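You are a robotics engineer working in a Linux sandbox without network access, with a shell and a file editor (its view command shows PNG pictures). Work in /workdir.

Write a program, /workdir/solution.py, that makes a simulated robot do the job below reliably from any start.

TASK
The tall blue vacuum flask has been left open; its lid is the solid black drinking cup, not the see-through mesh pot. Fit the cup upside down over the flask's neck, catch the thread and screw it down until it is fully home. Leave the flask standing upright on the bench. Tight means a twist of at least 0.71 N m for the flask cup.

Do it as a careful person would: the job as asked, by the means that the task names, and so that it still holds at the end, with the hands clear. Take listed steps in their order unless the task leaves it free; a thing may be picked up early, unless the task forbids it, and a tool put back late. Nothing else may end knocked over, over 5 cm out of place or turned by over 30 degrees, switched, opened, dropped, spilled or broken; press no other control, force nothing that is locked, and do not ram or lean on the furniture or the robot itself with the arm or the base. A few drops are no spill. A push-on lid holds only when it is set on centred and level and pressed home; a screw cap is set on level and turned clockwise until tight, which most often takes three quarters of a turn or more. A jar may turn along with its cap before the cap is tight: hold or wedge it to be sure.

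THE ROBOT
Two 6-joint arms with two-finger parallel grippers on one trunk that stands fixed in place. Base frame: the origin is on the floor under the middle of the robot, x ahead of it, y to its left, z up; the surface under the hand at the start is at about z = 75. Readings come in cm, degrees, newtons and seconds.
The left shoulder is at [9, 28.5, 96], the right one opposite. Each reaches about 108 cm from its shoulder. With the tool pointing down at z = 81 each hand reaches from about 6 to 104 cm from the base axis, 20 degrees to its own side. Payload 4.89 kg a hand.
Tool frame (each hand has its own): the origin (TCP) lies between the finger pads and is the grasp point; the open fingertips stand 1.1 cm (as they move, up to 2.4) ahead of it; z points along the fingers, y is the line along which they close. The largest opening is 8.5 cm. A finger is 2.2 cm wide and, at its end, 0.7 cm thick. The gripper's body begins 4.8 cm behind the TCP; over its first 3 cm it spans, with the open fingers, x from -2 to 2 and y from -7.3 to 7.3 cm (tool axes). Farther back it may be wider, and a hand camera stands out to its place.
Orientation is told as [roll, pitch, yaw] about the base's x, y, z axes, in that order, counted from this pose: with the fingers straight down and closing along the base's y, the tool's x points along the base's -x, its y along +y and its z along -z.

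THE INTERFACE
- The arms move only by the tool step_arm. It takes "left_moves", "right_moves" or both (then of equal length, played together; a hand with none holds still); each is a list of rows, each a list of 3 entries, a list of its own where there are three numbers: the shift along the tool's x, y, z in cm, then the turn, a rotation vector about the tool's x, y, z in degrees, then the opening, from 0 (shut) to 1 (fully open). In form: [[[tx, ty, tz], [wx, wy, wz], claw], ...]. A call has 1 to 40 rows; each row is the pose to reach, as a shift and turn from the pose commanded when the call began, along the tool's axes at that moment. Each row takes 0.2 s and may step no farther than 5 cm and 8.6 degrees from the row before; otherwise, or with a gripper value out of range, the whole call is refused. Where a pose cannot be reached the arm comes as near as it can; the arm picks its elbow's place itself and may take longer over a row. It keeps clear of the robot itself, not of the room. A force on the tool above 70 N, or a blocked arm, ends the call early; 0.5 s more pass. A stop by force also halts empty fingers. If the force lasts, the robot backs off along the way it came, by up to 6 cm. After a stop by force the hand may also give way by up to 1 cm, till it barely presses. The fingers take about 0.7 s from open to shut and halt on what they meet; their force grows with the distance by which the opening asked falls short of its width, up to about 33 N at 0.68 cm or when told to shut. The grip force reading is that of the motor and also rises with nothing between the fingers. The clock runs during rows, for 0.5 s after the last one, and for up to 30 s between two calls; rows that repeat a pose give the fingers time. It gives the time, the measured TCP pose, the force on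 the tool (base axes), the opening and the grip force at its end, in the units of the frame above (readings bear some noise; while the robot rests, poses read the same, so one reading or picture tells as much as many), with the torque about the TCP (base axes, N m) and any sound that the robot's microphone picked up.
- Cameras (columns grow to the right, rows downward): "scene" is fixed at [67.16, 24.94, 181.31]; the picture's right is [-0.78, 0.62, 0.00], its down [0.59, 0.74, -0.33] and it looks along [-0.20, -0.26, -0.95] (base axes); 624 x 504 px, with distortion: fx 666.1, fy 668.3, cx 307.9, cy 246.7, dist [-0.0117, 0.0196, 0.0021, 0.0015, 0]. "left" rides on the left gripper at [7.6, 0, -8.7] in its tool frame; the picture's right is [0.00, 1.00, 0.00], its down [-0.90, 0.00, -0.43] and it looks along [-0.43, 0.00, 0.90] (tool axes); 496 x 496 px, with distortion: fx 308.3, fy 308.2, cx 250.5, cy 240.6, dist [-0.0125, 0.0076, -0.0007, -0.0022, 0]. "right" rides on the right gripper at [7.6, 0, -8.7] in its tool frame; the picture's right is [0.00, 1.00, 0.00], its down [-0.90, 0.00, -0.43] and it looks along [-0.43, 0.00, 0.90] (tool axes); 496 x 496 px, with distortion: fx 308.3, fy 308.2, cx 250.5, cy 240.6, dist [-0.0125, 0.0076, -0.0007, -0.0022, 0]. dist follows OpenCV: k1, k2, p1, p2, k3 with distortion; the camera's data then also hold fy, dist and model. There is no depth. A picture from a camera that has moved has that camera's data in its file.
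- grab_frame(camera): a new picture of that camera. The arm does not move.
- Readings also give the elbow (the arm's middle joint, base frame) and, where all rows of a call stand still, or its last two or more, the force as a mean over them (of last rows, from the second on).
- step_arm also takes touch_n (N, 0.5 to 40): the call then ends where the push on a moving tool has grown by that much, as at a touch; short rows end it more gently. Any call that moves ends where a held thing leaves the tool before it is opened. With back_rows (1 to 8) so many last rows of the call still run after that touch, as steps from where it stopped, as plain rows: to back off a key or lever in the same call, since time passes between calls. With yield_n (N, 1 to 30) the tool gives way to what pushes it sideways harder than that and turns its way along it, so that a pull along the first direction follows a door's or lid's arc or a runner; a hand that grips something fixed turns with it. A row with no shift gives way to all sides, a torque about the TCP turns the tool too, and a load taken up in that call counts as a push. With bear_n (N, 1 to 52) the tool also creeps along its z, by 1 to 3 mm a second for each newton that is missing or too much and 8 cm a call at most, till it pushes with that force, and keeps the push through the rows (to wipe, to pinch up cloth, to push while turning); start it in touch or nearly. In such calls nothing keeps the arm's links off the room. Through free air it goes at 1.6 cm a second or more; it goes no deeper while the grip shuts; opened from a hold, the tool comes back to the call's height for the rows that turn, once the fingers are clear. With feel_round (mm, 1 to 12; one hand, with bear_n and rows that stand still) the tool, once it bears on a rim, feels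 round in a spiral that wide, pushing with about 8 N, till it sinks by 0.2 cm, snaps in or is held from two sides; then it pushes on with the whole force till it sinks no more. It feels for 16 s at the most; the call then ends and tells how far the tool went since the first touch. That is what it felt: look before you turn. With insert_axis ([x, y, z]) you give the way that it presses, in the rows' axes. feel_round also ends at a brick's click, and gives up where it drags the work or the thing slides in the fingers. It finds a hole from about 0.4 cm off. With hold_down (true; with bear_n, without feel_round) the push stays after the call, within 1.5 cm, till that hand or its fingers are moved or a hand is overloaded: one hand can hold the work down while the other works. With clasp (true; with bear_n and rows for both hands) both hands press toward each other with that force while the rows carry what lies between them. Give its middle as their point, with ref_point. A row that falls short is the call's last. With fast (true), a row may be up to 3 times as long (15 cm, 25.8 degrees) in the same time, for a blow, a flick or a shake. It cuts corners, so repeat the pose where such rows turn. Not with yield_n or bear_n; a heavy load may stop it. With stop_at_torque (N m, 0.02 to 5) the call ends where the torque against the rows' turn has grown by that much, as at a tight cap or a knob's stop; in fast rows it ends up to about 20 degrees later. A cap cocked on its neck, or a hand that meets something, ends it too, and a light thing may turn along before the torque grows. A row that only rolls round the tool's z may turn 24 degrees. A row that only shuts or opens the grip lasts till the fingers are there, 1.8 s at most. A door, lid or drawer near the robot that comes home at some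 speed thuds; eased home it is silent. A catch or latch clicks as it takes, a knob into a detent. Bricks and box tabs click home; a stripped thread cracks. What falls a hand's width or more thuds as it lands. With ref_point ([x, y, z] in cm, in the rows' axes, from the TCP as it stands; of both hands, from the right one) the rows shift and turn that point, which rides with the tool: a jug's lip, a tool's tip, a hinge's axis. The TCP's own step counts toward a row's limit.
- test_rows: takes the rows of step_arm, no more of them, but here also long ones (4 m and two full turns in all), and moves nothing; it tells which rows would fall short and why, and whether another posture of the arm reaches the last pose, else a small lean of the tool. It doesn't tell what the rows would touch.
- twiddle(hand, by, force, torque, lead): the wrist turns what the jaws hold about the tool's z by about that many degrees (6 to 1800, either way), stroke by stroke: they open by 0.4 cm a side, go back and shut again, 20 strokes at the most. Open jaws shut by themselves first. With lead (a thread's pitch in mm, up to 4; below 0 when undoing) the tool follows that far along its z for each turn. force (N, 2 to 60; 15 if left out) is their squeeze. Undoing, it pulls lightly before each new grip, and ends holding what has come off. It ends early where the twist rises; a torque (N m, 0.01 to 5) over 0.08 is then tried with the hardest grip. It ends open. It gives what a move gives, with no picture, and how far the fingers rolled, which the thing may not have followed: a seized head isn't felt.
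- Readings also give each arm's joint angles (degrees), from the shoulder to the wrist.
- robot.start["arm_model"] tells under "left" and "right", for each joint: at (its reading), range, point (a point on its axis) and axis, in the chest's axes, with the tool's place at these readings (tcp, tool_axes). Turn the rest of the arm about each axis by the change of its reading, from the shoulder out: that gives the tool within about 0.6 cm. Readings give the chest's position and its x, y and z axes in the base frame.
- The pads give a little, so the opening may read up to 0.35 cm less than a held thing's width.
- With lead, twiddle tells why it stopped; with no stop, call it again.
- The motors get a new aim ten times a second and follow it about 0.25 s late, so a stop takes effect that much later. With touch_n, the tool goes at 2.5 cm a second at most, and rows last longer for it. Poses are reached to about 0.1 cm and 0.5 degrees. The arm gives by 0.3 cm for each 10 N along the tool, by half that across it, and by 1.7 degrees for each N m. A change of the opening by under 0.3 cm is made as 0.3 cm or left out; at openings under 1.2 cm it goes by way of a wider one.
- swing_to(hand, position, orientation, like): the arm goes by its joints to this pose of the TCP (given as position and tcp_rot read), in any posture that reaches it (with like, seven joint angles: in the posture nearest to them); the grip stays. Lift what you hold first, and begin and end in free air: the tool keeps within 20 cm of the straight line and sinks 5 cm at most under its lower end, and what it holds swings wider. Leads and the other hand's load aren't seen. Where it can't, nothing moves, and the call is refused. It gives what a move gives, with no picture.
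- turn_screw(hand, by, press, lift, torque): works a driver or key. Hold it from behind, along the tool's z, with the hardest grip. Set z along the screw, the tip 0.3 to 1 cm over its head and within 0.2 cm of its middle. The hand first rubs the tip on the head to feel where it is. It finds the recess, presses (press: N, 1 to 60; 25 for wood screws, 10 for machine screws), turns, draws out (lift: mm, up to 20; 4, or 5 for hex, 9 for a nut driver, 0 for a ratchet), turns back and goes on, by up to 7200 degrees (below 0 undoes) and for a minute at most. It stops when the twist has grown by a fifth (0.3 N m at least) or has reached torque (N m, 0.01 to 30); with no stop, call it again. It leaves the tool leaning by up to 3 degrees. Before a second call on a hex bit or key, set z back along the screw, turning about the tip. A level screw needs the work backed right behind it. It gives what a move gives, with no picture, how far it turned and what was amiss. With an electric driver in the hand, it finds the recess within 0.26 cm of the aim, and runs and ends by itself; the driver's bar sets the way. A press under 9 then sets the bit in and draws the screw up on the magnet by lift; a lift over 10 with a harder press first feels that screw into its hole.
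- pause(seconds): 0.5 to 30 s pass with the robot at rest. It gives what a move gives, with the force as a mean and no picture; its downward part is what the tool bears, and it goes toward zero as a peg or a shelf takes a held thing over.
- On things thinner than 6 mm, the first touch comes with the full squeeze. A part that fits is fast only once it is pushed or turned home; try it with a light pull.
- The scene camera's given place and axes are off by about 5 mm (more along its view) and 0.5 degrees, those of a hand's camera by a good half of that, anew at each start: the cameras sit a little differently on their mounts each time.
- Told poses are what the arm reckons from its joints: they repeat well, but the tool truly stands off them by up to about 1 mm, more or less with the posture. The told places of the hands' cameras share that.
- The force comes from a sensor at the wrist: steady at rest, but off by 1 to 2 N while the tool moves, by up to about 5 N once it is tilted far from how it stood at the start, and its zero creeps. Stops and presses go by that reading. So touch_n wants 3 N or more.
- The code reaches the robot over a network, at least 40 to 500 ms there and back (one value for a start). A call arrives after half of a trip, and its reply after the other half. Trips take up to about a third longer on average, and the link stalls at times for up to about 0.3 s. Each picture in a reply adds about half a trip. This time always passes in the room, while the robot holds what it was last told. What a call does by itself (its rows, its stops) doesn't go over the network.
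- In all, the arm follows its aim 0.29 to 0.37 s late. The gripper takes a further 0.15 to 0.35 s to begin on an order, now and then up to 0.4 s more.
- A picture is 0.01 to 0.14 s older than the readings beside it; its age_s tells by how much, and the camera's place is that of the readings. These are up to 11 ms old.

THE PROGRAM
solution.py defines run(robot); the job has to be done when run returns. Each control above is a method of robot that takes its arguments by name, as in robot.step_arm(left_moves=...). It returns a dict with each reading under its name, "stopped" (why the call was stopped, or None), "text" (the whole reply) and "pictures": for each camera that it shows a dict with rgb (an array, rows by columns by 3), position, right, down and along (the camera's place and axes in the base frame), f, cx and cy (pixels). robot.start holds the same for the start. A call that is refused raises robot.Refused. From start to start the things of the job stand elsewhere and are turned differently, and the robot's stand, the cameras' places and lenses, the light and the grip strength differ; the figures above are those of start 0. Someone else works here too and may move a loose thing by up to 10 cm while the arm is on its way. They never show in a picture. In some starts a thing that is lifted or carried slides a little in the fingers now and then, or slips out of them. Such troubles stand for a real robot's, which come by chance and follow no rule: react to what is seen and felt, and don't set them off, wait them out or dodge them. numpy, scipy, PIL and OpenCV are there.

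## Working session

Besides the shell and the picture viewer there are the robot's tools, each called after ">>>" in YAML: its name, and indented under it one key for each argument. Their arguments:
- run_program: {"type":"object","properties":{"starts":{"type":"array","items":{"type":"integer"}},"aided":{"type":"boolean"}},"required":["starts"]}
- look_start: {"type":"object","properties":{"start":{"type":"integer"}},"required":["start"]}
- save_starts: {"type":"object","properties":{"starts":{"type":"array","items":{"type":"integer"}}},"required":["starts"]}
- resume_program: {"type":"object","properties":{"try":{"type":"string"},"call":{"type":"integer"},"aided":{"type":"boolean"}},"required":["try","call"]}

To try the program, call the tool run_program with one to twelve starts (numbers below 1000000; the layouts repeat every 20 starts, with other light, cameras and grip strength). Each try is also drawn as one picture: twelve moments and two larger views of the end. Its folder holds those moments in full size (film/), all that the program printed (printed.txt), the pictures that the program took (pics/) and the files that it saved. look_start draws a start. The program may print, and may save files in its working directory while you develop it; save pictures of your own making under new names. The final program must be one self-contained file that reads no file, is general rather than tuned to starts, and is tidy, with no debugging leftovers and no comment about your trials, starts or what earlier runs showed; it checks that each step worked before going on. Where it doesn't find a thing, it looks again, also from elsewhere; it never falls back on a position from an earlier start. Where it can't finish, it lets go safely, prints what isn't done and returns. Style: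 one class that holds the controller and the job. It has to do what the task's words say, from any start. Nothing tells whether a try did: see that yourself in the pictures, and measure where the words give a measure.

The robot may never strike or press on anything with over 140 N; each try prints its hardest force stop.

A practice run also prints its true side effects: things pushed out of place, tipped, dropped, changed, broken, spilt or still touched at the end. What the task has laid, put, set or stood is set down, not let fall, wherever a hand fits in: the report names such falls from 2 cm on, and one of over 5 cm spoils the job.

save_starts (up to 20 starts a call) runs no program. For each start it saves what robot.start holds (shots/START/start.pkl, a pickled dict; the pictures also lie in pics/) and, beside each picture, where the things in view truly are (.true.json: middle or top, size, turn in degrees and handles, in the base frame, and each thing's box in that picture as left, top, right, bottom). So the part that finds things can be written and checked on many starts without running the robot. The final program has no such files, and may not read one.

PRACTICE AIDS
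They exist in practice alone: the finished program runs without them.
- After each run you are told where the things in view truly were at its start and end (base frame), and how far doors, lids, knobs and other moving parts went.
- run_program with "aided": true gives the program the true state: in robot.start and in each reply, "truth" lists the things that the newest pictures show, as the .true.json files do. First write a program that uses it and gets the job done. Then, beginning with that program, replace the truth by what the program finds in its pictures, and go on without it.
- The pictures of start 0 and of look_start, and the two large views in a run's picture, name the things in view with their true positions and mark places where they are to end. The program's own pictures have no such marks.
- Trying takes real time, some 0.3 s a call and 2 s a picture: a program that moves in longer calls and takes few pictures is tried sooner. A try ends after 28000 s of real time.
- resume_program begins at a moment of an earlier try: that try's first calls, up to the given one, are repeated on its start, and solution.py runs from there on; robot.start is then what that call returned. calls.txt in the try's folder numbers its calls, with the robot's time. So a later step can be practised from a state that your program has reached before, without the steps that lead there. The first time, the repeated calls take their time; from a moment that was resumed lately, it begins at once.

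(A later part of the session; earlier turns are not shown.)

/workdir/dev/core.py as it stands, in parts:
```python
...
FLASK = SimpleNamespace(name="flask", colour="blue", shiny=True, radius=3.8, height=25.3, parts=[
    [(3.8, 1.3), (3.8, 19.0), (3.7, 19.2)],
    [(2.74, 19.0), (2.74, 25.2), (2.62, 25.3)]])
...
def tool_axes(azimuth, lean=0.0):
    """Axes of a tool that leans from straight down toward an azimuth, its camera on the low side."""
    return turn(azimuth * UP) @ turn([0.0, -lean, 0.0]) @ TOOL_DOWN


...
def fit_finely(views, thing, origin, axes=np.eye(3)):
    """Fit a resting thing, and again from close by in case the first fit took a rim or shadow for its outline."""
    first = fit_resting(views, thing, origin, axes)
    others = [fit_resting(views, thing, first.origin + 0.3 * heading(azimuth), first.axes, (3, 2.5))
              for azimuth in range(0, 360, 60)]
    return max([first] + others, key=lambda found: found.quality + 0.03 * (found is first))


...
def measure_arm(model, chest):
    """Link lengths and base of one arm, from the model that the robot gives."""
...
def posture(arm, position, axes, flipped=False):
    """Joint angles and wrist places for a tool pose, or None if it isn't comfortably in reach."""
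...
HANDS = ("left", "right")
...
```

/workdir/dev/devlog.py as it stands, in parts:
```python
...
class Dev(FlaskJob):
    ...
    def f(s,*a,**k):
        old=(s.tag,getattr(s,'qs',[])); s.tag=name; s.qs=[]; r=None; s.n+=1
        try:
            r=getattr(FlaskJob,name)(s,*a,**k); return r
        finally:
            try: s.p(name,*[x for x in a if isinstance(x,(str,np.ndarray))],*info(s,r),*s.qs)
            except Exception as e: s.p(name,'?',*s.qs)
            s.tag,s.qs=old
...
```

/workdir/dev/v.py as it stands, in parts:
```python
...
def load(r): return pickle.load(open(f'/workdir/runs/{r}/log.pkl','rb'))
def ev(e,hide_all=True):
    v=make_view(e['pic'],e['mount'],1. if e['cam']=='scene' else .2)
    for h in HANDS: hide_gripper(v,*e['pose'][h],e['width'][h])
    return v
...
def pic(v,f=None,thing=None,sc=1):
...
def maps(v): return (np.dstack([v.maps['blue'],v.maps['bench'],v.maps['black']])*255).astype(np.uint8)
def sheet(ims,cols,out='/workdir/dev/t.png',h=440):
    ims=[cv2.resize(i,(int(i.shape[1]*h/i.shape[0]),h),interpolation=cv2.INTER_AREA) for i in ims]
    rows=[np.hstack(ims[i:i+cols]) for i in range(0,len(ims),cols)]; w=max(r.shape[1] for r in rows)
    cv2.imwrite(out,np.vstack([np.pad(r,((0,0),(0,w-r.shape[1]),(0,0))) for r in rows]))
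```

>>> run_program:
  starts: [103,106,108,110,111,112,114,115,116,117,118,119]

```text
start 103: the program ran to its end; ended at 212 s after 86 calls; force stops 0; side effects: none; picture: runs/016_start103/film.png
truly, at the start (base frame, cm): vacuum flask middle [63.2, 14.4, 87.6], turned 161.0 degrees; packing carton back flap middle [52.5, -25.6, 86.8], turned to 4.0 degrees (shut -90.0, open 60.0)
truly, at the end (base frame, cm): vacuum flask middle [63.2, 14.4, 87.6], turned 153.0 degrees; packing carton back flap middle [52.5, -25.6, 86.8], turned to 4.0 degrees (shut -90.0, open 60.0); packing carton left flap middle [63.7, -38.8, 86.3], turned to 7.0 degrees (shut -90.0, open 60.0); flask cup middle [63.2, 14.4, 98.2], turned -118.0 degrees; rubber stamp middle [41.0, 42.0, 78.9], turned -100.0 degrees; ink pad middle [45.0, 30.0, 75.8], turned -90.0 degrees
truly, parts that move: packing carton back flap turns from -90 (shut) to 60 (open) degrees: 4 at the start, 4 to 4 on the way, 4 at the end; packing carton right flap turns from -90 (shut) to 60 (open) degrees: 5 at the start, 5 to 5 on the way, 5 at the end; packing carton left flap turns from -90 (shut) to 60 (open) degrees: 7 at the start, 7 to 7 on the way, 7 at the end; packing carton front flap turns from -90 (shut) to 60 (open) degrees: 6 at the start, 6 to 6 on the way, 6 at the end
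 23.2 inspect_flask right [63.25, 14.43] 0.65/0.53 0.78/0.32 0.79/0.50
 40.3 inspect_flask left [63.27, 14.47] 0.95/0.75 0.74/0.74 0.98/0.72
 66.6 inspect_cup [55.05, -1.97, 75.0] [55.01, -1.95, 78.3] [0.0, 0.0, 1.0] q 0.8
 66.6 plan_grasp right 50 0 0.01 True None
 66.6 plan_hold -100.0 False
 90.0 hold_flask [63.25, 14.47] 7.28 0.98/0.15 0.97/0.10 0.85/0.10
 90.0 plan_grasp right 50 0 0.01 True None
110.1 pick_cup 7.24 7.36 0.67/0.11 0.63/0.12 0.79/0.04
114.3 take_cup mouth[0.04 0.   3.89]
122.3 aim_cup [63.16, 14.37] mouth[0.03 0.   3.62]
129.4 seat_cup 20.56
180.1 screw_cup 1.14 19.87 200:0.08 138:-0.41 2:0.44 4:0.61 4:0.78 3:0.88 3:0.93 3:0.81 2:1.14
191.8 capped True
Done: the cup is screwed home on the flask with 1.14 N m.
211.9 end

start 106: the program ran to its end; ended at 204 s after 84 calls; force stops 0; side effects: none; picture: runs/016_start106/film.png
truly, at the start (base frame, cm): vacuum flask middle [54.4, 15.5, 87.6], turned 174.0 degrees; packing carton right flap middle [57.3, -16.4, 86.3], turned to 5.0 degrees (shut -90.0, open 60.0); packing carton back flap middle [47.5, -30.6, 86.8], turned to 4.0 degrees (shut -90.0, open 60.0); flask cup middle [50.0, -7.0, 78.3], turned 90.0 degrees; packing carton front flap middle [68.7, -29.4, 86.7], turned to 6.0 degrees (shut -90.0, open 60.0)
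truly, at the end (base frame, cm): vacuum flask middle [54.3, 15.5, 87.6], turned 170.0 degrees; packing carton back flap middle [47.5, -30.6, 86.8], turned to 4.0 degrees (shut -90.0, open 60.0); flask cup middle [54.3, 15.5, 98.2], turned -114.0 degrees; packing carton left flap middle [58.7, -43.8, 86.3], turned to 7.0 degrees (shut -90.0, open 60.0); rubber stamp middle [36.0, 37.0, 78.9], turned -100.0 degrees; packing carton right flap middle [57.3, -16.4, 86.3], turned to 5.0 degrees (shut -90.0, open 60.0); packing carton front flap middle [68.7, -29.4, 86.7], turned to 6.0 degrees (shut -90.0, open 60.0); job card middle [40.0, 51.0, 75.0], turned -94.0 degrees
truly, parts that move: packing carton right flap turns from -90 (shut) to 60 (open) degrees: 5 at the start, 5 to 5 on the way, 5 at the end; packing carton back flap turns from -90 (shut) to 60 (open) degrees: 4 at the start, 4 to 4 on the way, 4 at the end; packing carton front flap turns from -90 (shut) to 60 (open) degrees: 6 at the start, 6 to 6 on the way, 6 at the end; packing carton left flap turns from -90 (shut) to 60 (open) degrees: 7 at the start, 7 to 7 on the way, 7 at the end
 22.8 inspect_flask right [54.41, 15.46] 0.79/0.56 0.71/0.32 0.74/0.52
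 39.6 inspect_flask left [54.38, 15.45] 0.96/0.89 0.93/0.69 0.93/0.63
 65.2 inspect_cup [49.91, -7.12, 75.0] [49.98, -7.07, 78.3] [0.0, 0.0, 1.0] q 0.92
 65.2 plan_grasp right 50 0 0.01 True None
 65.2 plan_hold -100.0 False
 88.1 hold_flask [54.37, 15.46] 7.33 0.96/0.03 0.98/0.02 1.00/0.02
 88.1 plan_grasp right 50 0 0.01 True None
107.7 pick_cup 7.33 7.36 0.88/0.05 0.74/0.05 0.86/0.19
111.9 take_cup mouth[0.1  0.   3.57]
119.8 aim_cup [54.41, 15.38] mouth[0.04 0.   3.55]
126.7 seat_cup 20.51
172.1 screw_cup 1.12 19.86 200:0.08 137:-0.43 2:0.48 4:0.62 4:0.82 3:0.91 3:1.13
183.3 capped True
Done: the cup is screwed home on the flask with 1.12 N m.
203.3 end

start 108: the program ran to its end; ended at 187 s after 85 calls; force stops 0; side effects: none; picture: runs/016_start108/film.png
truly, at the start (base frame, cm): vacuum flask middle [58.6, 20.2, 87.6], turned 99.0 degrees; packing carton back flap middle [52.5, -25.6, 86.8], turned to 4.0 degrees (shut -90.0, open 60.0); packing carton right flap middle [62.3, -11.4, 86.3], turned to 5.0 degrees (shut -90.0, open 60.0); pen pot middle [43.0, 14.0, 79.9], turned 90.0 degrees; flask cup middle [55.0, -2.0, 78.3], turned 90.0 degrees; ink pad middle [45.0, 30.0, 75.8], turned -90.0 degrees; rubber stamp middle [41.0, 42.0, 78.9], turned -100.0 degrees; packing carton front flap middle [73.7, -24.4, 86.7], turned to 6.0 degrees (shut -90.0, open 60.0)
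truly, at the end (base frame, cm): vacuum flask middle [58.5, 20.2, 87.6], turned 96.0 degrees; packing carton back flap middle [52.5, -25.6, 86.8], turned to 4.0 degrees (shut -90.0, open 60.0); flask cup middle [58.5, 20.2, 98.2], turned -112.0 degrees; packing carton left flap middle [63.7, -38.8, 86.3], turned to 7.0 degrees (shut -90.0, open 60.0); rubber stamp middle [41.0, 42.0, 78.9], turned -100.0 degrees; job card middle [45.0, 56.0, 75.0], turned -94.0 degrees
truly, parts that move: packing carton back flap turns from -90 (shut) to 60 (open) degrees: 4 at the start, 4 to 4 on the way, 4 at the end; packing carton right flap turns from -90 (shut) to 60 (open) degrees: 5 at the start, 5 to 5 on the way, 5 at the end; packing carton front flap turns from -90 (shut) to 60 (open) degrees: 6 at the start, 6 to 6 on the way, 6 at the end; packing carton left flap turns from -90 (shut) to 60 (open) degrees: 7 at the start, 7 to 7 on the way, 7 at the end
 18.6 inspect_flask right [58.46, 20.21] 0.90/0.72 0.95/0.74 0.87/0.66
 33.4 inspect_flask left [58.64, 20.22] 0.98/0.62 0.93/0.76 0.96/0.74
 55.3 inspect_cup [54.88, -2.04, 75.0] [54.82, -1.94, 78.3] [0.0, 0.0, 1.0] q 0.86
 55.3 plan_grasp right 50 0 0.01 True None
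 55.3 plan_hold -100.0 False
 76.2 hold_flask [58.66, 20.22] 7.33 0.97/0.00 0.99/0.04 1.00/0.05
 76.2 plan_grasp right 50 0 0.01 True None
 94.8 pick_cup 7.33 7.37 0.90/0.13 0.69/0.05 0.81/0.19
 98.4 take_cup mouth[-0.04 -0.    3.75]
105.7 aim_cup [58.54, 20.2] mouth[0.1  0.   3.65]
112.2 seat_cup 20.45
158.1 screw_cup 1.04 19.88 200:0.07 137:-0.43 2:0.42 4:0.61 3:0.75 3:0.83 3:0.68 2:1.02
168.8 capped True
Done: the cup is screwed home on the flask with 1.04 N m.
186.9 end

start 110: the program ran to its end; ended at 203 s after 86 calls; force stops 0; side effects: none; picture: runs/016_start110/film.png
truly, at the start (base frame, cm): vacuum flask middle [60.5, 14.9, 87.6], turned 129.0 degrees; packing carton right flap middle [62.3, -16.4, 86.3], turned to 5.0 degrees (shut -90.0, open 60.0); packing carton back flap middle [52.5, -30.6, 86.8], turned to 4.0 degrees (shut -90.0, open 60.0); rubber stamp middle [41.0, 37.0, 78.9], turned -100.0 degrees; ink pad middle [45.0, 25.0, 75.8], turned -90.0 degrees; flask cup middle [55.0, -7.0, 78.3], turned 90.0 degrees; pen pot middle [43.0, 9.0, 79.9], turned 90.0 degrees; marker pen middle [63.0, 29.0, 75.9], turned 110.0 degrees
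truly, at the end (base frame, cm): vacuum flask middle [60.5, 14.9, 87.6], turned 122.0 degrees; packing carton back flap middle [52.5, -30.6, 86.8], turned to 4.0 degrees (shut -90.0, open 60.0); flask cup middle [60.5, 14.9, 98.2], turned -120.0 degrees; packing carton left flap middle [63.7, -43.8, 86.3], turned to 7.0 degrees (shut -90.0, open 60.0); rubber stamp middle [41.0, 37.0, 78.9], turned -100.0 degrees; packing carton right flap middle [62.3, -16.4, 86.3], turned to 5.0 degrees (shut -90.0, open 60.0); job card middle [45.0, 51.0, 75.0], turned -94.0 degrees
truly, parts that move: packing carton right flap turns from -90 (shut) to 60 (open) degrees: 5 at the start, 5 to 5 on the way, 5 at the end; packing carton back flap turns from -90 (shut) to 60 (open) degrees: 4 at the start, 4 to 4 on the way, 4 at the end; packing carton left flap turns from -90 (shut) to 60 (open) degrees: 7 at the start, 7 to 7 on the way, 7 at the end; packing carton front flap turns from -90 (shut) to 60 (open) degrees: 6 at the start, 6 to 6 on the way, 6 at the end
 18.6 inspect_flask right [60.66, 14.93] 0.65/0.65 0.72/0.36 0.67/0.57
 34.0 inspect_flask left [60.57, 14.8] 0.94/0.66 0.91/0.63 0.99/0.57
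 56.6 inspect_cup [55.41, -6.28, 75.0] [55.21, -7.03, 78.3] [0.0, 0.0, 1.0] q 0.81
 56.6 plan_grasp right 50 0 0.01 True None
 56.6 plan_hold -105.0 False
 79.9 hold_flask [60.54, 14.81] 7.23 0.97/0.03 0.99/0.06 0.97/0.02
 79.9 plan_grasp right 50 0 0.01 True None
 98.7 pick_cup 7.23 7.36 0.81/0.09 0.65/0.05 0.61/0.28
102.4 take_cup mouth[0.2 0.  3.3]
109.6 aim_cup [60.64, 14.83] mouth[-0.03  0.    3.56]
121.5 STOP seat_cup stopped in row 5 (right hand): it sank and bears again, or is held from two sides; the commanded pose is now t
123.8 seat_cup 20.57
172.9 screw_cup 0.96 19.91 200:0.07 136:-0.28 3:0.39 4:0.60 4:0.78 3:0.80 3:0.87 3:0.95
184.1 capped True
Done: the cup is screwed home on the flask with 0.96 N m.
202.8 end

start 111: the program ran to its end; ended at 417 s after 204 calls; force stops 0; side effects: none; picture: runs/016_start111/film.png
truly, at the start (base frame, cm): vacuum flask middle [50.2, 11.2, 87.6], turned -126.0 degrees; packing carton right flap middle [57.3, -16.4, 86.3], turned to 5.0 degrees (shut -90.0, open 60.0); packing carton back flap middle [47.5, -30.6, 86.8], turned to 4.0 degrees (shut -90.0, open 60.0); packing carton front flap middle [68.7, -29.4, 86.7], turned to 6.0 degrees (shut -90.0, open 60.0); mug middle [64.0, 51.0, 79.7], turned -130.0 degrees; flask cup middle [50.0, -7.0, 78.3], turned 90.0 degrees; marker pen middle [58.0, 29.0, 75.9], turned 110.0 degrees; packing carton left flap middle [58.7, -43.8, 86.3], turned to 7.0 degrees (shut -90.0, open 60.0); white tub lid middle [70.0, 5.0, 82.9], turned 90.0 degrees; packing carton middle [58.0, -30.0, 78.1], turned 93.0 degrees
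truly, at the end (base frame, cm): vacuum flask middle [50.2, 11.1, 87.6], turned -130.0 degrees; packing carton back flap middle [47.5, -30.6, 86.8], turned to 4.0 degrees (shut -90.0, open 60.0); flask cup middle [50.2, 11.1, 98.2], turned -49.0 degrees; packing carton left flap middle [58.7, -43.8, 86.3], turned to 7.0 degrees (shut -90.0, open 60.0); rubber stamp middle [36.0, 37.0, 78.9], turned -100.0 degrees; packing carton right flap middle [57.3, -16.4, 86.3], turned to 5.0 degrees (shut -90.0, open 60.0); packing carton front flap middle [68.7, -29.4, 86.7], turned to 6.0 degrees (shut -90.0, open 60.0); ink pad middle [40.0, 25.0, 75.8], turned -90.0 degrees; job card middle [40.0, 51.0, 75.0], turned -94.0 degrees
truly, parts that move: packing carton right flap turns from -90 (shut) to 60 (open) degrees: 5 at the start, 5 to 5 on the way, 5 at the end; packing carton back flap turns from -90 (shut) to 60 (open) degrees: 4 at the start, 4 to 4 on the way, 4 at the end; packing carton front flap turns from -90 (shut) to 60 (open) degrees: 6 at the start, 6 to 6 on the way, 6 at the end; packing carton left flap turns from -90 (shut) to 60 (open) degrees: 7 at the start, 7 to 7 on the way, 7 at the end
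 18.6 inspect_flask right [50.18, 11.15] 0.75/0.57 0.74/0.76 0.72/0.57
 33.7 inspect_flask left [50.19, 11.17] 0.93/0.71 0.85/0.66 0.92/0.74
 55.7 inspect_cup [49.81, -6.65, 75.0] [49.96, -7.04, 78.3] [0.0, 0.0, 1.0] q 0.84
 55.7 plan_grasp right 50 0 0.01 True None
 55.7 plan_hold -100.0 False
 77.0 hold_flask [50.18, 11.18] 7.15 0.99/0.07 0.98/0.04 0.96/0.03
 77.0 plan_grasp right 50 0 0.01 True None
 95.0 pick_cup 7.15 7.36 0.79/0.09 0.74/0.03 0.77/0.15
 99.3 take_cup mouth[ 0.02 -0.    3.74]
Setback: the cup slipped from the right hand.
137.3 inspect_flask right [50.19, 11.16] 0.99/0.68 0.95/0.60 0.78/0.62
152.6 inspect_flask left [50.18, 11.16] 0.92/0.75 0.91/0.73 0.96/0.56
174.8 inspect_cup [49.8, -6.69, 75.0] [49.96, -7.1, 78.3] [0.0, 0.0, 1.0] q 0.88
174.8 plan_grasp right 50 0 0.01 True None
174.8 plan_hold -90.0 False
195.4 hold_flask [50.18, 11.16] 7.32 0.99/0.08 0.95/0.02 0.99/0.02
195.4 plan_grasp right 50 0 0.01 True None
213.3 pick_cup 7.32 7.36 0.79/0.05 0.69/0.08 0.81/0.19
218.0 take_cup mouth[ 0.15 -0.    3.85]
Setback: the cup slipped from the right hand.
253.7 inspect_flask right [50.17, 11.16] 0.99/0.65 0.96/0.39 0.78/0.63
268.6 inspect_flask left [50.15, 11.15] 0.86/0.76 0.90/0.55 0.97/0.55
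290.4 inspect_cup [49.79, -6.67, 75.0] [49.95, -7.05, 78.3] [0.0, 0.0, 1.0] q 0.87
290.4 plan_grasp right 50 0 0.01 True None
290.4 plan_hold -90.0 False
310.9 hold_flask [50.15, 11.15] 7.32 1.00/0.05 0.97/0.04 1.00/0.05
310.9 plan_grasp right 50 0 0.01 True None
328.7 pick_cup 7.32 7.32 0.77/0.12 0.75/0.03 0.75/0.12
332.3 take_cup mouth[ 0.02 -0.    3.86]
339.5 aim_cup [50.16, 11.17] mouth[-0.15  0.    3.97]
345.7 seat_cup 21.18
387.2 screw_cup 0.98 19.85 200:0.07 138:-0.48 2:0.48 4:0.68 4:0.82 3:0.98
398.5 capped True
Done: the cup is screwed home on the flask with 0.98 N m.
416.8 end

start 112: the program ran to its end; ended at 184 s after 84 calls; force stops 0; side effects: none; picture: runs/016_start112/film.png
truly, at the start (base frame, cm): vacuum flask middle [48.0, 6.4, 87.6], turned -5.0 degrees; packing carton right flap middle [57.3, -21.4, 86.3], turned to 5.0 degrees (shut -90.0, open 60.0); packing carton back flap middle [47.5, -35.6, 86.8], turned to 4.0 degrees (shut -90.0, open 60.0); packing carton front flap middle [68.7, -34.4, 86.7], turned to 6.0 degrees (shut -90.0, open 60.0); flask cup middle [50.0, -12.0, 78.3], turned 90.0 degrees; packing carton left flap middle [58.7, -48.8, 86.3], turned to 7.0 degrees (shut -90.0, open 60.0); marker pen middle [58.0, 24.0, 75.9], turned 110.0 degrees; rubber stamp middle [36.0, 32.0, 78.9], turned -100.0 degrees; packing carton middle [58.0, -35.0, 78.1], turned 93.0 degrees; ink pad middle [40.0, 20.0, 75.8], turned -90.0 degrees; pen pot middle [38.0, 4.0, 79.9], turned 90.0 degrees; white tub lid middle [70.0, 0.0, 82.9], turned 90.0 degrees; mug middle [64.0, 46.0, 79.7], turned -130.0 degrees; job card middle [40.0, 46.0, 75.0], turned -94.0 degrees
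truly, at the end (base frame, cm): vacuum flask middle [47.9, 6.3, 87.6], turned -10.0 degrees; packing carton back flap middle [47.5, -35.6, 86.8], turned to 4.0 degrees (shut -90.0, open 60.0); packing carton left flap middle [58.7, -48.8, 86.3], turned to 7.0 degrees (shut -90.0, open 60.0); flask cup middle [47.9, 6.3, 98.2], turned -118.0 degrees; packing carton right flap middle [57.3, -21.4, 86.3], turned to 5.0 degrees (shut -90.0, open 60.0); rubber stamp middle [36.0, 32.0, 78.9], turned -100.0 degrees; packing carton front flap middle [68.7, -34.4, 86.7], turned to 6.0 degrees (shut -90.0, open 60.0); job card middle [40.0, 46.0, 75.0], turned -94.0 degrees; packing carton middle [58.0, -35.0, 78.1], turned 93.0 degrees
truly, parts that move: packing carton right flap turns from -90 (shut) to 60 (open) degrees: 5 at the start, 5 to 5 on the way, 5 at the end; packing carton back flap turns from -90 (shut) to 60 (open) degrees: 4 at the start, 4 to 4 on the way, 4 at the end; packing carton front flap turns from -90 (shut) to 60 (open) degrees: 6 at the start, 6 to 6 on the way, 6 at the end; packing carton left flap turns from -90 (shut) to 60 (open) degrees: 7 at the start, 7 to 7 on the way, 7 at the end
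 18.6 inspect_flask right [48.02, 6.38] 0.78/0.50 0.72/0.50 0.61/0.55
 34.2 inspect_flask left [48.03, 6.42] 0.77/0.55 0.78/0.46 0.66/0.57
 55.6 inspect_cup [50.04, -11.97, 75.0] [49.98, -12.02, 78.3] [0.0, 0.0, 1.0] q 0.81
 55.6 plan_grasp right 50 0 0.01 True None
 55.6 plan_hold -95.0 False
 76.3 hold_flask [48.0, 6.43] 7.37 1.00/0.18 0.98/0.14 0.97/0.14
 76.3 plan_grasp right 50 0 0.01 True None
 94.4 pick_cup 7.37 7.37 0.78/0.04 0.64/0.03 0.74/0.04
 98.1 take_cup mouth[0.01 0.   3.85]
105.3 aim_cup [47.94, 6.36] mouth[0.02 0.   3.5 ]
111.8 seat_cup 20.56
154.3 screw_cup 1.0 19.89 200:0.07 138:-0.42 2:0.49 4:0.65 4:0.80 3:0.94 3:1.01
165.1 capped True
Done: the cup is screwed home on the flask with 1.00 N m.
183.6 end

start 114: the program ran to its end; ended at 224 s after 85 calls; force stops 0; side effects: none; picture: runs/016_start114/film.png
truly, at the start (base frame, cm): vacuum flask middle [62.3, -0.6, 87.6], turned -164.0 degrees; pen pot middle [48.0, 4.0, 79.9], turned 90.0 degrees; packing carton back flap middle [57.5, -35.6, 86.8], turned to 4.0 degrees (shut -90.0, open 60.0); ink pad middle [50.0, 20.0, 75.8], turned -90.0 degrees; packing carton right flap middle [67.3, -21.4, 86.3], turned to 5.0 degrees (shut -90.0, open 60.0); rubber stamp middle [46.0, 32.0, 78.9], turned -100.0 degrees; marker pen middle [68.0, 24.0, 75.9], turned 110.0 degrees; white tub lid middle [80.0, 0.0, 82.9], turned 90.0 degrees; flask cup middle [60.0, -12.0, 78.3], turned 90.0 degrees
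truly, at the end (base frame, cm): vacuum flask middle [62.2, -0.6, 87.6], turned -168.0 degrees; packing carton back flap middle [57.5, -35.6, 86.8], turned to 4.0 degrees (shut -90.0, open 60.0); rubber stamp middle [46.0, 32.0, 78.9], turned -100.0 degrees; packing carton left flap middle [68.7, -48.8, 86.3], turned to 7.0 degrees (shut -90.0, open 60.0); packing carton right flap middle [67.3, -21.4, 86.3], turned to 5.0 degrees (shut -90.0, open 60.0); job card middle [50.0, 46.0, 75.0], turned -94.0 degrees
truly, parts that move: packing carton back flap turns from -90 (shut) to 60 (open) degrees: 4 at the start, 4 to 4 on the way, 4 at the end; packing carton right flap turns from -90 (shut) to 60 (open) degrees: 5 at the start, 5 to 5 on the way, 5 at the end; packing carton front flap turns from -90 (shut) to 60 (open) degrees: 6 at the start, 6 to 6 on the way, 6 at the end; packing carton left flap turns from -90 (shut) to 60 (open) degrees: 7 at the start, 7 to 7 on the way, 7 at the end
 23.5 inspect_flask right [62.35, -0.61] 0.95/0.89 0.83/0.69 0.86/0.54
 42.7 inspect_flask left [62.32, -0.6] 0.96/0.74 0.97/0.77 1.00/0.67
 70.3 inspect_cup [59.56, -11.55, 75.0] [60.02, -12.07, 78.3] [0.0, 0.0, 1.0] q 0.79
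 70.3 plan_grasp right 50 0 0.05 True None
 70.3 plan_hold -100.0 False
 95.1 hold_flask [62.35, -0.6] 7.36 0.98/0.07 1.00/0.07 1.00/0.11
 95.1 plan_grasp right 50 0 0.05 True None
116.6 pick_cup 7.36 7.36 0.61/0.13 0.53/0.04 0.78/0.13
121.1 take_cup mouth[-0.04 -0.    3.82]
129.3 aim_cup [62.29, -0.67] mouth[ 0.02 -0.    3.58]
138.2 STOP seat_cup stopped in row 5 (right hand): it sank and bears again, or is held from two sides; the commanded pose is now t
140.8 seat_cup 20.83
190.3 screw_cup 1.06 19.85 200:0.06 138:-0.41 2:0.44 4:0.60 4:0.81 3:0.95 3:1.06
203.2 capped True
Done: the cup is screwed home on the flask with 1.06 N m.
224.2 end

start 115: the program ran to its end; ended at 226 s after 86 calls; force stops 0; side effects: none; picture: runs/016_start115/film.png
truly, at the start (base frame, cm): vacuum flask middle [56.1, 18.9, 87.6], turned 154.0 degrees; packing carton right flap middle [57.3, -11.4, 86.3], turned to 5.0 degrees (shut -90.0, open 60.0); packing carton back flap middle [47.5, -25.5, 86.8], turned to 4.0 degrees (shut -90.0, open 60.0); marker pen middle [58.0, 34.0, 75.9], turned 110.0 degrees; rubber stamp middle [36.0, 42.0, 78.9], turned -100.0 degrees; mug middle [64.0, 56.0, 79.7], turned -130.0 degrees; ink pad middle [40.0, 30.0, 75.8], turned -90.0 degrees; packing carton front flap middle [68.7, -24.4, 86.7], turned to 6.0 degrees (shut -90.0, open 60.0); job card middle [40.0, 56.0, 75.0], turned -94.0 degrees; flask cup middle [50.0, -2.0, 78.3], turned 90.0 degrees
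truly, at the end (base frame, cm): vacuum flask middle [56.0, 18.8, 87.6], turned 150.0 degrees; packing carton back flap middle [47.5, -25.5, 86.8], turned to 4.0 degrees (shut -90.0, open 60.0); flask cup middle [56.0, 18.8, 98.2], turned -113.0 degrees; packing carton left flap middle [58.7, -38.8, 86.3], turned to 7.0 degrees (shut -90.0, open 60.0); rubber stamp middle [36.0, 42.0, 78.9], turned -100.0 degrees; packing carton front flap middle [68.7, -24.4, 86.7], turned to 6.0 degrees (shut -90.0, open 60.0); packing carton right flap middle [57.3, -11.4, 86.3], turned to 5.0 degrees (shut -90.0, open 60.0); job card middle [40.0, 56.0, 75.0], turned -94.0 degrees
truly, parts that move: packing carton right flap turns from -90 (shut) to 60 (open) degrees: 5 at the start, 5 to 5 on the way, 5 at the end; packing carton back flap turns from -90 (shut) to 60 (open) degrees: 4 at the start, 4 to 4 on the way, 4 at the end; packing carton front flap turns from -90 (shut) to 60 (open) degrees: 6 at the start, 6 to 6 on the way, 6 at the end; packing carton left flap turns from -90 (shut) to 60 (open) degrees: 7 at the start, 7 to 7 on the way, 7 at the end
 24.1 inspect_flask right [56.06, 18.89] 0.78/0.57 0.83/0.60 0.86/0.78
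 42.5 inspect_flask left [56.07, 18.88] 0.98/0.69 0.90/0.64 0.94/0.45
 71.2 inspect_cup [50.0, -2.19, 75.0] [49.93, -2.05, 78.3] [0.0, 0.0, 1.0] q 0.82
 71.2 plan_grasp right 50 0 0.01 True None
 71.2 plan_hold -100.0 False
 97.5 hold_flask [56.11, 18.88] 7.24 0.97/0.05 0.99/0.06 1.00/0.06
 97.5 plan_grasp right 50 0 0.01 True None
119.1 pick_cup 7.24 7.36 0.58/0.14 0.56/0.03 0.76/0.20
123.7 take_cup mouth[ 0.08 -0.    3.81]
132.3 aim_cup [56.07, 18.93] mouth[ 0.04 -0.    3.39]
139.6 seat_cup 20.66
192.0 screw_cup 1.06 19.86 200:0.08 137:-0.42 2:0.45 4:0.60 4:0.83 3:0.77 3:0.79 3:0.95 3:1.06
204.2 capped True
Done: the cup is screwed home on the flask with 1.06 N m.
225.7 end

start 116: the program ran to its end; ended at 212 s after 84 calls; force stops 0; side effects: none; picture: runs/016_start116/film.png
truly, at the start (base frame, cm): vacuum flask middle [55.1, 5.8, 87.6], turned -53.0 degrees; packing carton back flap middle [47.5, -30.6, 86.8], turned to 4.0 degrees (shut -90.0, open 60.0); packing carton right flap middle [57.3, -16.4, 86.3], turned to 5.0 degrees (shut -90.0, open 60.0); packing carton front flap middle [68.7, -29.4, 86.7], turned to 6.0 degrees (shut -90.0, open 60.0); packing carton left flap middle [58.7, -43.8, 86.3], turned to 7.0 degrees (shut -90.0, open 60.0); white tub lid middle [70.0, 5.0, 82.9], turned 90.0 degrees
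truly, at the end (base frame, cm): vacuum flask middle [55.0, 5.8, 87.6], turned -57.0 degrees; packing carton back flap middle [47.5, -30.6, 86.8], turned to 4.0 degrees (shut -90.0, open 60.0); packing carton left flap middle [58.7, -43.8, 86.3], turned to 7.0 degrees (shut -90.0, open 60.0); flask cup middle [55.0, 5.8, 98.2], turned -115.0 degrees; rubber stamp middle [36.0, 37.0, 78.9], turned -100.0 degrees; packing carton right flap middle [57.3, -16.4, 86.3], turned to 5.0 degrees (shut -90.0, open 60.0); packing carton front flap middle [68.7, -29.4, 86.7], turned to 6.0 degrees (shut -90.0, open 60.0); ink pad middle [40.0, 25.0, 75.8], turned -90.0 degrees
truly, parts that move: packing carton back flap turns from -90 (shut) to 60 (open) degrees: 4 at the start, 4 to 4 on the way, 4 at the end; packing carton right flap turns from -90 (shut) to 60 (open) degrees: 5 at the start, 5 to 5 on the way, 5 at the end; packing carton front flap turns from -90 (shut) to 60 (open) degrees: 6 at the start, 6 to 6 on the way, 6 at the end; packing carton left flap turns from -90 (shut) to 60 (open) degrees: 7 at the start, 7 to 7 on the way, 7 at the end
 22.8 inspect_flask right [55.08, 5.7] 0.52/0.63 0.53/0.43 0.52/0.48
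 40.5 inspect_flask left [54.97, 5.77] 0.91/0.57 0.85/0.49 1.00/0.54
 67.0 inspect_cup [50.2, -6.13, 75.0] [49.93, -7.04, 78.3] [0.0, 0.0, 1.0] q 0.84
 67.0 plan_grasp right 50 0 0.01 True None
 67.0 plan_hold -105.0 False
 90.2 hold_flask [55.06, 5.75] 7.15 0.98/0.12 1.00/0.05 1.00/0.02
 90.2 plan_grasp right 50 0 0.01 True None
110.6 pick_cup 7.15 7.37 0.73/0.11 0.62/0.07 0.79/0.15
114.9 take_cup mouth[-0.03  0.    3.91]
122.9 aim_cup [55.0, 5.77] mouth[ 0.04 -0.    3.54]
130.9 STOP seat_cup stopped in row 5 (right hand): it sank and bears again, or is held from two sides; the commanded pose is now t
133.5 seat_cup 20.62
179.3 screw_cup 0.97 19.86 200:0.06 139:-0.53 2:0.40 4:0.62 4:0.83 3:0.95
191.1 capped True
Done: the cup is screwed home on the flask with 0.97 N m.
211.6 end

start 117: the program ran to its end; ended at 201 s after 88 calls; force stops 0; side effects: none; picture: runs/016_start117/film.png
truly, at the start (base frame, cm): vacuum flask middle [68.5, 0.4, 87.6], turned -91.0 degrees; packing carton back flap middle [57.5, -35.5, 86.8], turned to 4.0 degrees (shut -90.0, open 60.0); packing carton right flap middle [67.3, -21.3, 86.3], turned to 5.0 degrees (shut -90.0, open 60.0); rubber stamp middle [46.0, 32.0, 78.9], turned -100.0 degrees; ink pad middle [50.0, 20.0, 75.8], turned -90.0 degrees; pen pot middle [48.0, 4.0, 79.9], turned 90.0 degrees; marker pen middle [68.0, 24.0, 75.9], turned 110.0 degrees; packing carton left flap middle [68.7, -48.8, 86.3], turned to 7.0 degrees (shut -90.0, open 60.0); packing carton front flap middle [78.7, -34.4, 86.7], turned to 6.0 degrees (shut -90.0, open 60.0)
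truly, at the end (base frame, cm): vacuum flask middle [68.5, 0.5, 87.6], turned -106.0 degrees; packing carton back flap middle [57.5, -35.5, 86.8], turned to 4.0 degrees (shut -90.0, open 60.0); rubber stamp middle [46.0, 32.0, 78.9], turned -100.0 degrees; packing carton left flap middle [68.7, -48.8, 86.3], turned to 7.0 degrees (shut -90.0, open 60.0); packing carton right flap middle [67.3, -21.3, 86.3], turned to 5.0 degrees (shut -90.0, open 60.0); job card middle [50.0, 46.0, 75.0], turned -94.0 degrees
truly, parts that move: packing carton back flap turns from -90 (shut) to 60 (open) degrees: 4 at the start, 4 to 4 on the way, 4 at the end; packing carton right flap turns from -90 (shut) to 60 (open) degrees: 5 at the start, 5 to 5 on the way, 5 at the end; packing carton left flap turns from -90 (shut) to 60 (open) degrees: 7 at the start, 7 to 7 on the way, 7 at the end; packing carton front flap turns from -90 (shut) to 60 (open) degrees: 6 at the start, 6 to 6 on the way, 6 at the end
 20.7 inspect_flask right [68.53, 0.43] 0.97/0.54 0.86/0.51 0.95/0.50
 37.8 inspect_flask left [68.53, 0.46] 0.82/0.44 0.67/0.54 0.76/0.38
 61.2 inspect_cup [60.03, -11.91, 75.0] [60.04, -11.96, 78.3] [0.0, 0.0, 1.0] q 0.86
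 61.2 plan_grasp right 50 0 0.02 True None
 61.2 plan_hold -100.0 False
 83.1 hold_flask [68.56, 0.46] 7.32 1.00/0.13 1.00/0.14 1.00/0.16
 83.1 plan_grasp right 50 0 0.02 True None
101.8 pick_cup 7.32 7.36 0.73/0.06 0.60/0.07 0.80/0.03
105.7 take_cup mouth[ 0.04 -0.    3.74]
112.8 aim_cup [68.62, 0.33] mouth[-0.03 -0.    3.51]
119.6 seat_cup 20.65
169.7 screw_cup 1.04 19.87 200:0.07 138:-0.45 2:0.41 4:0.63 4:0.57 4:0.68 4:0.63 4:0.83 3:0.94 3:1.04
182.2 capped True
Done: the cup is screwed home on the flask with 1.04 N m.
201.1 end

start 118: the program ran to its end; ended at 466 s after 205 calls; force stops 0; side effects: none; picture: runs/016_start118/film.png
truly, at the start (base frame, cm): vacuum flask middle [57.6, 14.3, 87.6], turned 6.0 degrees; packing carton right flap middle [57.3, -16.4, 86.3], turned to 5.0 degrees (shut -90.0, open 60.0); packing carton back flap middle [47.5, -30.6, 86.8], turned to 4.0 degrees (shut -90.0, open 60.0); packing carton front flap middle [68.7, -29.4, 86.7], turned to 6.0 degrees (shut -90.0, open 60.0); rubber stamp middle [36.0, 37.0, 78.9], turned -100.0 degrees; packing carton left flap middle [58.7, -43.8, 86.3], turned to 7.0 degrees (shut -90.0, open 60.0); flask cup middle [50.0, -7.0, 78.3], turned 90.0 degrees; ink pad middle [40.0, 25.0, 75.8], turned -90.0 degrees; marker pen middle [58.0, 29.0, 75.9], turned 110.0 degrees; packing carton middle [58.0, -30.0, 78.1], turned 93.0 degrees
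truly, at the end (base frame, cm): vacuum flask middle [57.7, 14.4, 87.6], turned -1.0 degrees; packing carton back flap middle [47.5, -30.6, 86.8], turned to 4.0 degrees (shut -90.0, open 60.0); flask cup middle [57.7, 14.4, 98.2], turned -126.0 degrees; packing carton left flap middle [58.7, -43.8, 86.3], turned to 7.0 degrees (shut -90.0, open 60.0); rubber stamp middle [36.0, 37.0, 78.9], turned -100.0 degrees; packing carton right flap middle [57.3, -16.4, 86.3], turned to 5.0 degrees (shut -90.0, open 60.0); packing carton front flap middle [68.7, -29.4, 86.7], turned to 6.0 degrees (shut -90.0, open 60.0); job card middle [40.0, 51.0, 75.0], turned -94.0 degrees
truly, parts that move: packing carton right flap turns from -90 (shut) to 60 (open) degrees: 5 at the start, 5 to 5 on the way, 5 at the end; packing carton back flap turns from -90 (shut) to 60 (open) degrees: 4 at the start, 4 to 4 on the way, 4 at the end; packing carton front flap turns from -90 (shut) to 60 (open) degrees: 6 at the start, 6 to 6 on the way, 6 at the end; packing carton left flap turns from -90 (shut) to 60 (open) degrees: 7 at the start, 7 to 7 on the way, 7 at the end
 20.8 inspect_flask right [57.68, 14.39] 0.82/0.76 0.93/0.68 0.88/0.67
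 37.7 inspect_flask left [57.68, 14.36] 0.89/0.53 0.84/0.55 0.86/0.50
 62.7 inspect_cup [49.97, -7.14, 75.0] [50.11, -6.97, 78.3] [0.0, 0.0, 1.0] q 0.85
 62.7 plan_grasp right 50 0 0.01 True None
 62.7 plan_hold -100.0 False
 86.0 hold_flask [57.62, 14.37] 7.23 0.98/0.25 0.99/0.22 0.99/0.19
 86.0 plan_grasp right 50 0 0.01 True None
105.7 pick_cup 7.23 7.36 0.67/0.14 0.64/0.03 0.81/0.11
110.2 take_cup mouth[ 0.04 -0.    3.77]
Setback: the cup slipped from the right hand.
152.6 inspect_flask right [57.65, 14.4] 0.86/0.60 0.92/0.62 0.92/0.54
169.2 inspect_flask left [57.68, 14.35] 0.98/0.83 0.88/0.51 0.95/0.51
193.9 inspect_cup [49.92, -7.16, 75.0] [50.06, -6.97, 78.3] [0.0, 0.0, 1.0] q 0.87
193.9 plan_grasp right 50 0 0.01 True None
193.9 plan_hold -100.0 False
216.7 hold_flask [57.63, 14.36] 7.23 0.98/0.19 0.99/0.14 1.00/0.16
216.7 plan_grasp right 50 0 0.01 True None
236.3 pick_cup 7.23 7.33 0.78/0.09 0.62/0.06 0.82/0.14
241.8 take_cup mouth[ 0.04 -0.    3.68]
Setback: the cup slipped from the right hand.
282.0 inspect_flask right [57.67, 14.41] 0.84/0.66 0.92/0.59 0.90/0.60
298.8 inspect_flask left [57.67, 14.35] 0.98/0.85 0.87/0.52 0.98/0.53
323.4 inspect_cup [49.92, -7.11, 75.0] [50.05, -6.92, 78.3] [0.0, 0.0, 1.0] q 0.89
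323.4 plan_grasp right 50 0 0.01 True None
323.4 plan_hold -100.0 False
346.0 hold_flask [57.64, 14.36] 7.23 0.98/0.20 1.00/0.19 1.00/0.17
346.0 plan_grasp right 50 0 0.01 True None
365.5 pick_cup 7.23 7.36 0.83/0.08 0.67/0.07 0.81/0.15
369.5 take_cup mouth[-0.05  0.    3.75]
377.4 aim_cup [57.59, 14.3] mouth[ 0.08 -0.    3.6 ]
384.5 seat_cup 20.57
434.4 screw_cup 0.98 19.86 200:0.10 137:-0.38 2:0.40 4:0.52 4:0.68 4:0.76 3:0.98
445.7 capped True
Done: the cup is screwed home on the flask with 0.98 N m.
465.6 end

start 119: the program ran to its end; ended at 217 s after 85 calls; force stops 0; side effects: none; picture: runs/016_start119/film.png
truly, at the start (base frame, cm): vacuum flask middle [56.0, 16.3, 87.6], turned -142.0 degrees; packing carton back flap middle [52.5, -25.6, 86.8], turned to 4.0 degrees (shut -90.0, open 60.0); packing carton right flap middle [62.3, -11.4, 86.3], turned to 5.0 degrees (shut -90.0, open 60.0); rubber stamp middle [41.0, 42.0, 78.9], turned -100.0 degrees; flask cup middle [55.0, -2.0, 78.3], turned 90.0 degrees; marker pen middle [63.0, 34.0, 75.9], turned 110.0 degrees; ink pad middle [45.0, 30.0, 75.8], turned -90.0 degrees; mug middle [69.0, 56.0, 79.7], turned -130.0 degrees; packing carton front flap middle [73.7, -24.4, 86.7], turned to 6.0 degrees (shut -90.0, open 60.0); job card middle [45.0, 56.0, 75.0], turned -94.0 degrees
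truly, at the end (base frame, cm): vacuum flask middle [56.1, 16.3, 87.6], turned -146.0 degrees; packing carton back flap middle [52.5, -25.6, 86.8], turned to 4.0 degrees (shut -90.0, open 60.0); flask cup middle [56.1, 16.3, 98.2], turned -124.0 degrees; packing carton left flap middle [63.7, -38.8, 86.3], turned to 7.0 degrees (shut -90.0, open 60.0); rubber stamp middle [41.0, 42.0, 78.9], turned -100.0 degrees; ink pad middle [45.0, 30.0, 75.8], turned -90.0 degrees
truly, parts that move: packing carton back flap turns from -90 (shut) to 60 (open) degrees: 4 at the start, 4 to 4 on the way, 4 at the end; packing carton right flap turns from -90 (shut) to 60 (open) degrees: 5 at the start, 5 to 5 on the way, 5 at the end; packing carton front flap turns from -90 (shut) to 60 (open) degrees: 6 at the start, 6 to 6 on the way, 6 at the end; packing carton left flap turns from -90 (shut) to 60 (open) degrees: 7 at the start, 7 to 7 on the way, 7 at the end
 22.4 inspect_flask right [55.96, 16.29] 0.82/0.53 0.80/0.84 0.67/0.54
 39.8 inspect_flask left [55.98, 16.23] 0.89/0.48 0.94/0.66 0.96/0.78
 66.5 inspect_cup [54.96, -2.07, 75.0] [54.93, -2.0, 78.3] [0.0, 0.0, 1.0] q 0.87
 66.5 plan_grasp right 50 0 0.01 True None
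 66.5 plan_hold -90.0 False
 89.6 hold_flask [56.01, 16.23] 7.16 0.99/0.04 0.98/0.04 0.97/0.06
 89.6 plan_grasp right 50 0 0.01 True None
110.7 pick_cup 7.16 7.36 0.71/0.11 0.71/0.08 0.81/0.19
115.0 take_cup mouth[-0.04  0.    3.83]
123.2 aim_cup [55.95, 16.26] mouth[0.09 0.   3.64]
130.3 seat_cup 20.48
182.3 screw_cup 1.14 19.85 200:0.08 152:-0.44 2:0.44 3:0.60 4:0.65 4:0.86 2:1.14
196.5 capped True
Done: the cup is screwed home on the flask with 1.14 N m.
217.2 end
```

```bash
cd /workdir/runs; sed -n 44,62p 016_start111/calls.txt; ls 016_start111 016_start111/film; ls 016_start111/pics | head -5; sed -n 44,60p 016_start118/calls.txt
```

```text
44 80.4 s grab_frame
45 82.6 s step_arm
46 82.6 s grab_frame
47 88.4 s step_arm
48 88.5 s grab_frame
49 92.7 s step_arm
50 95.0 s step_arm
51 95.1 s grab_frame
52 97.7 s step_arm
53 99.3 s pause
54 100.8 s step_arm
55 102.9 s step_arm
56 104.4 s step_arm
57 107.1 s step_arm
58 109.0 s step_arm
59 110.9 s step_arm
60 113.2 s step_arm
61 117.9 s step_arm
62 117.9 s grab_frame
016_start111:
calls.txt
film
film.png
log.pkl
pics
printed.txt
solution.py

016_start111/film:
00_0s.png
01_22s.png
02_49s.png
03_75s.png
04_101s.png
05_126s.png
06_150s.png
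07_183s.png
08_230s.png
09_269s.png
10_337s.png
11_417s.png
000_left.json
000_left.png
000_right.json
000_right.png
000_scene.json
44 89.7 s grab_frame
45 92.2 s step_arm
46 92.4 s grab_frame
47 98.5 s step_arm
48 98.7 s grab_frame
49 103.1 s step_arm
50 105.7 s step_arm
51 105.9 s grab_frame
52 108.5 s step_arm
53 110.2 s pause
54 111.9 s step_arm
55 114.0 s step_arm
56 115.9 s step_arm
57 118.8 s step_arm
58 121.0 s step_arm
59 123.1 s step_arm
60 125.6 s step_arm
```

View /workdir/runs/016_start111/film.png

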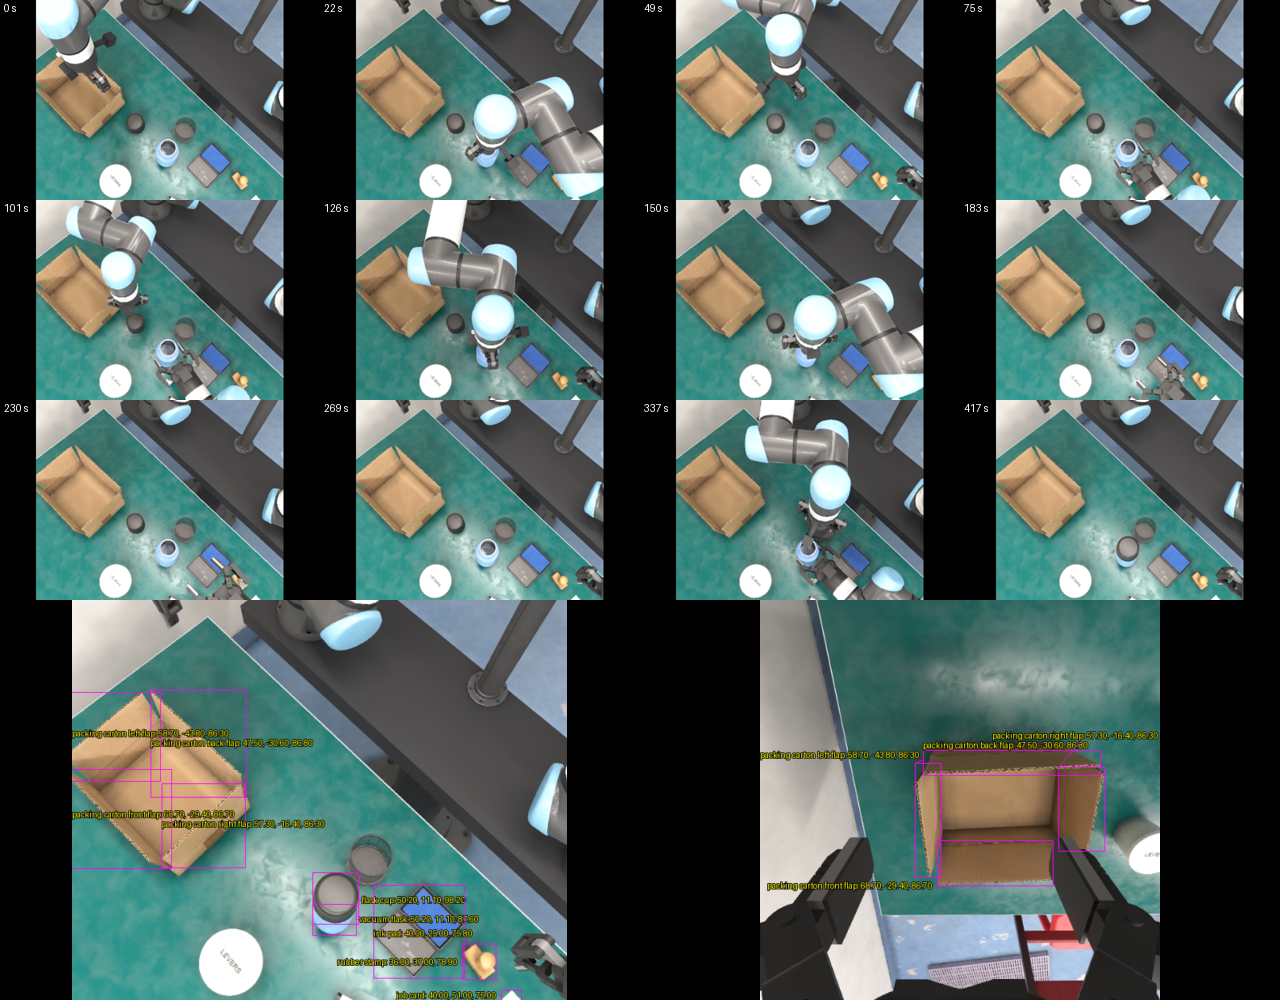

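```bash
cd /workdir/dev; cat data.py; cat > y.py <<'E'
from core import *; import pickle,glob
st=pickle.load(open(sorted(glob.glob('/workdir/shots/*/start.pkl'))[0],'rb'))
arms={h:measure_arm(st['arm_model'][h],np.array(st['chest position'])) for h in HANDS}
print({k:np.round(v,1).tolist() for k,v in vars(arms['right']).items()})
for hand in ('right',):
  for p in ([40,-10],[45,0],[55,-7],[65,-5],[38,-20]):
    for lean in (45,30,-30,-45,-60):
        s=''
        for az in range(-180,180,10):
            q=posture(arms[hand],np.array(p+[79.]),tool_axes(az,lean))
            s+='.' if not q else '%d'%min(9,max(0,(q.knuckle[2]-75)//3))
        print(hand,p,'%4d'%lean,s)
E
python3 y.py; ls ../shots | wc -l
```

```text
import pickle,json,glob,os,numpy as np
def starts():
    for s in sorted(int(x) for x in os.listdir('/workdir/shots')):
        d=pickle.load(open(f'/workdir/shots/{s}/start.pkl','rb')); th={}
        for c in ('scene','left','right'):
            for t in json.load(open(f'/workdir/shots/{s}/pics/000_{c}.true.json'))['things']: th[t['name']]=t
        if 'flask cup' not in th: th['flask cup']={'centre':{1:[60,-2,78.3],3:[55,-2,78.3],14:[60,-12,78.3]}[s%20]}
        yield s,d,th
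def logs(pat='008'):
    for f in sorted(glob.glob(f'/workdir/runs/{pat}_start*/log.pkl')):
        yield int(f.split('start')[1].split('/')[0]),pickle.load(open(f,'rb'))
{'side': -1.0, 'base': [6.0, -42.0, 96.0], 'range': [[-170.0, 170.0], [-95.0, 112.0], [0.0, 0.0], [2.0, 164.0], [-66.0, 273.0], [-170.0, 170.0], [-175.0, 175.0]], 'upper': 42.5, 'fore': 39.2, 'link': 10.0, 'offset': 13.4, 'tool': 24.2}
right [40, -10]   45 99...9999888776655544444556677888999
right [40, -10]   30 99..99999998888777666666777788899999
right [40, -10]  -30 66..66777788899999999999999998888777
right [40, -10]  -45 54..44556677888999999999999888776655
right [40, -10]  -60 22..22334567777888888888888777765433
right [45, 0]   45 99...9999888877655544444455667788899
right [45, 0]   30 999..9999999888777666666677778889999
right [45, 0]  -30 666..6677778889999999999999999888777
right [45, 0]  -45 544..4455667788899999999999888877655
right [45, 0]  -60 222..2233456677788888888888777765433
right [55, -7]   45 9...99998888766555444444556677888999
right [55, -7]   30 99..99999998887776666666777788899999
right [55, -7]  -30 66..66777788899999999999999998887776
right [55, -7]  -45 44..44556677888999999999998888766555
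right [55, -7]  -60 22..22334566777888888888887777654332
right [65, -5]   45 9...99998887766555444444556677888999
right [65, -5]   30 99..99999988887776666666777788899999
right [65, -5]  -30 66.666777788899999999999999988887776
right [65, -5]  -45 44.444556677888999999999998887766555
right [65, -5]  -60 22..22234566777888.......87776654332
right [38, -20]   45 ....9999888877655544......7788889999
right [38, -20]   30 9..999999998887776666667778889999999
right [38, -20]  -30 6..667778889999999999999999998887776
right [38, -20]  -45 4.......7788889999999999998888776555
right [38, -20]  -60 ...2....6777788888888888887777654332
20
```

```bash
cd /workdir/dev; cat > z.py <<'E'
from v import *
L=load('016_start116'); ims=[]
for e in L:
    if e['tag']=='inspect_flask' and e['cam']=='right':
        v=ev(e); f=fit_finely([v],FLASK,e['flask']); print(f.quality); ims+= [pic(v,f,FLASK,2),maps(v)]
sheet(ims[0::2]+ims[1::2],3,h=520)
E
python3 z.py
```

```text
0.5208333333333334
0.6185567010309279
0.5567010309278351
```

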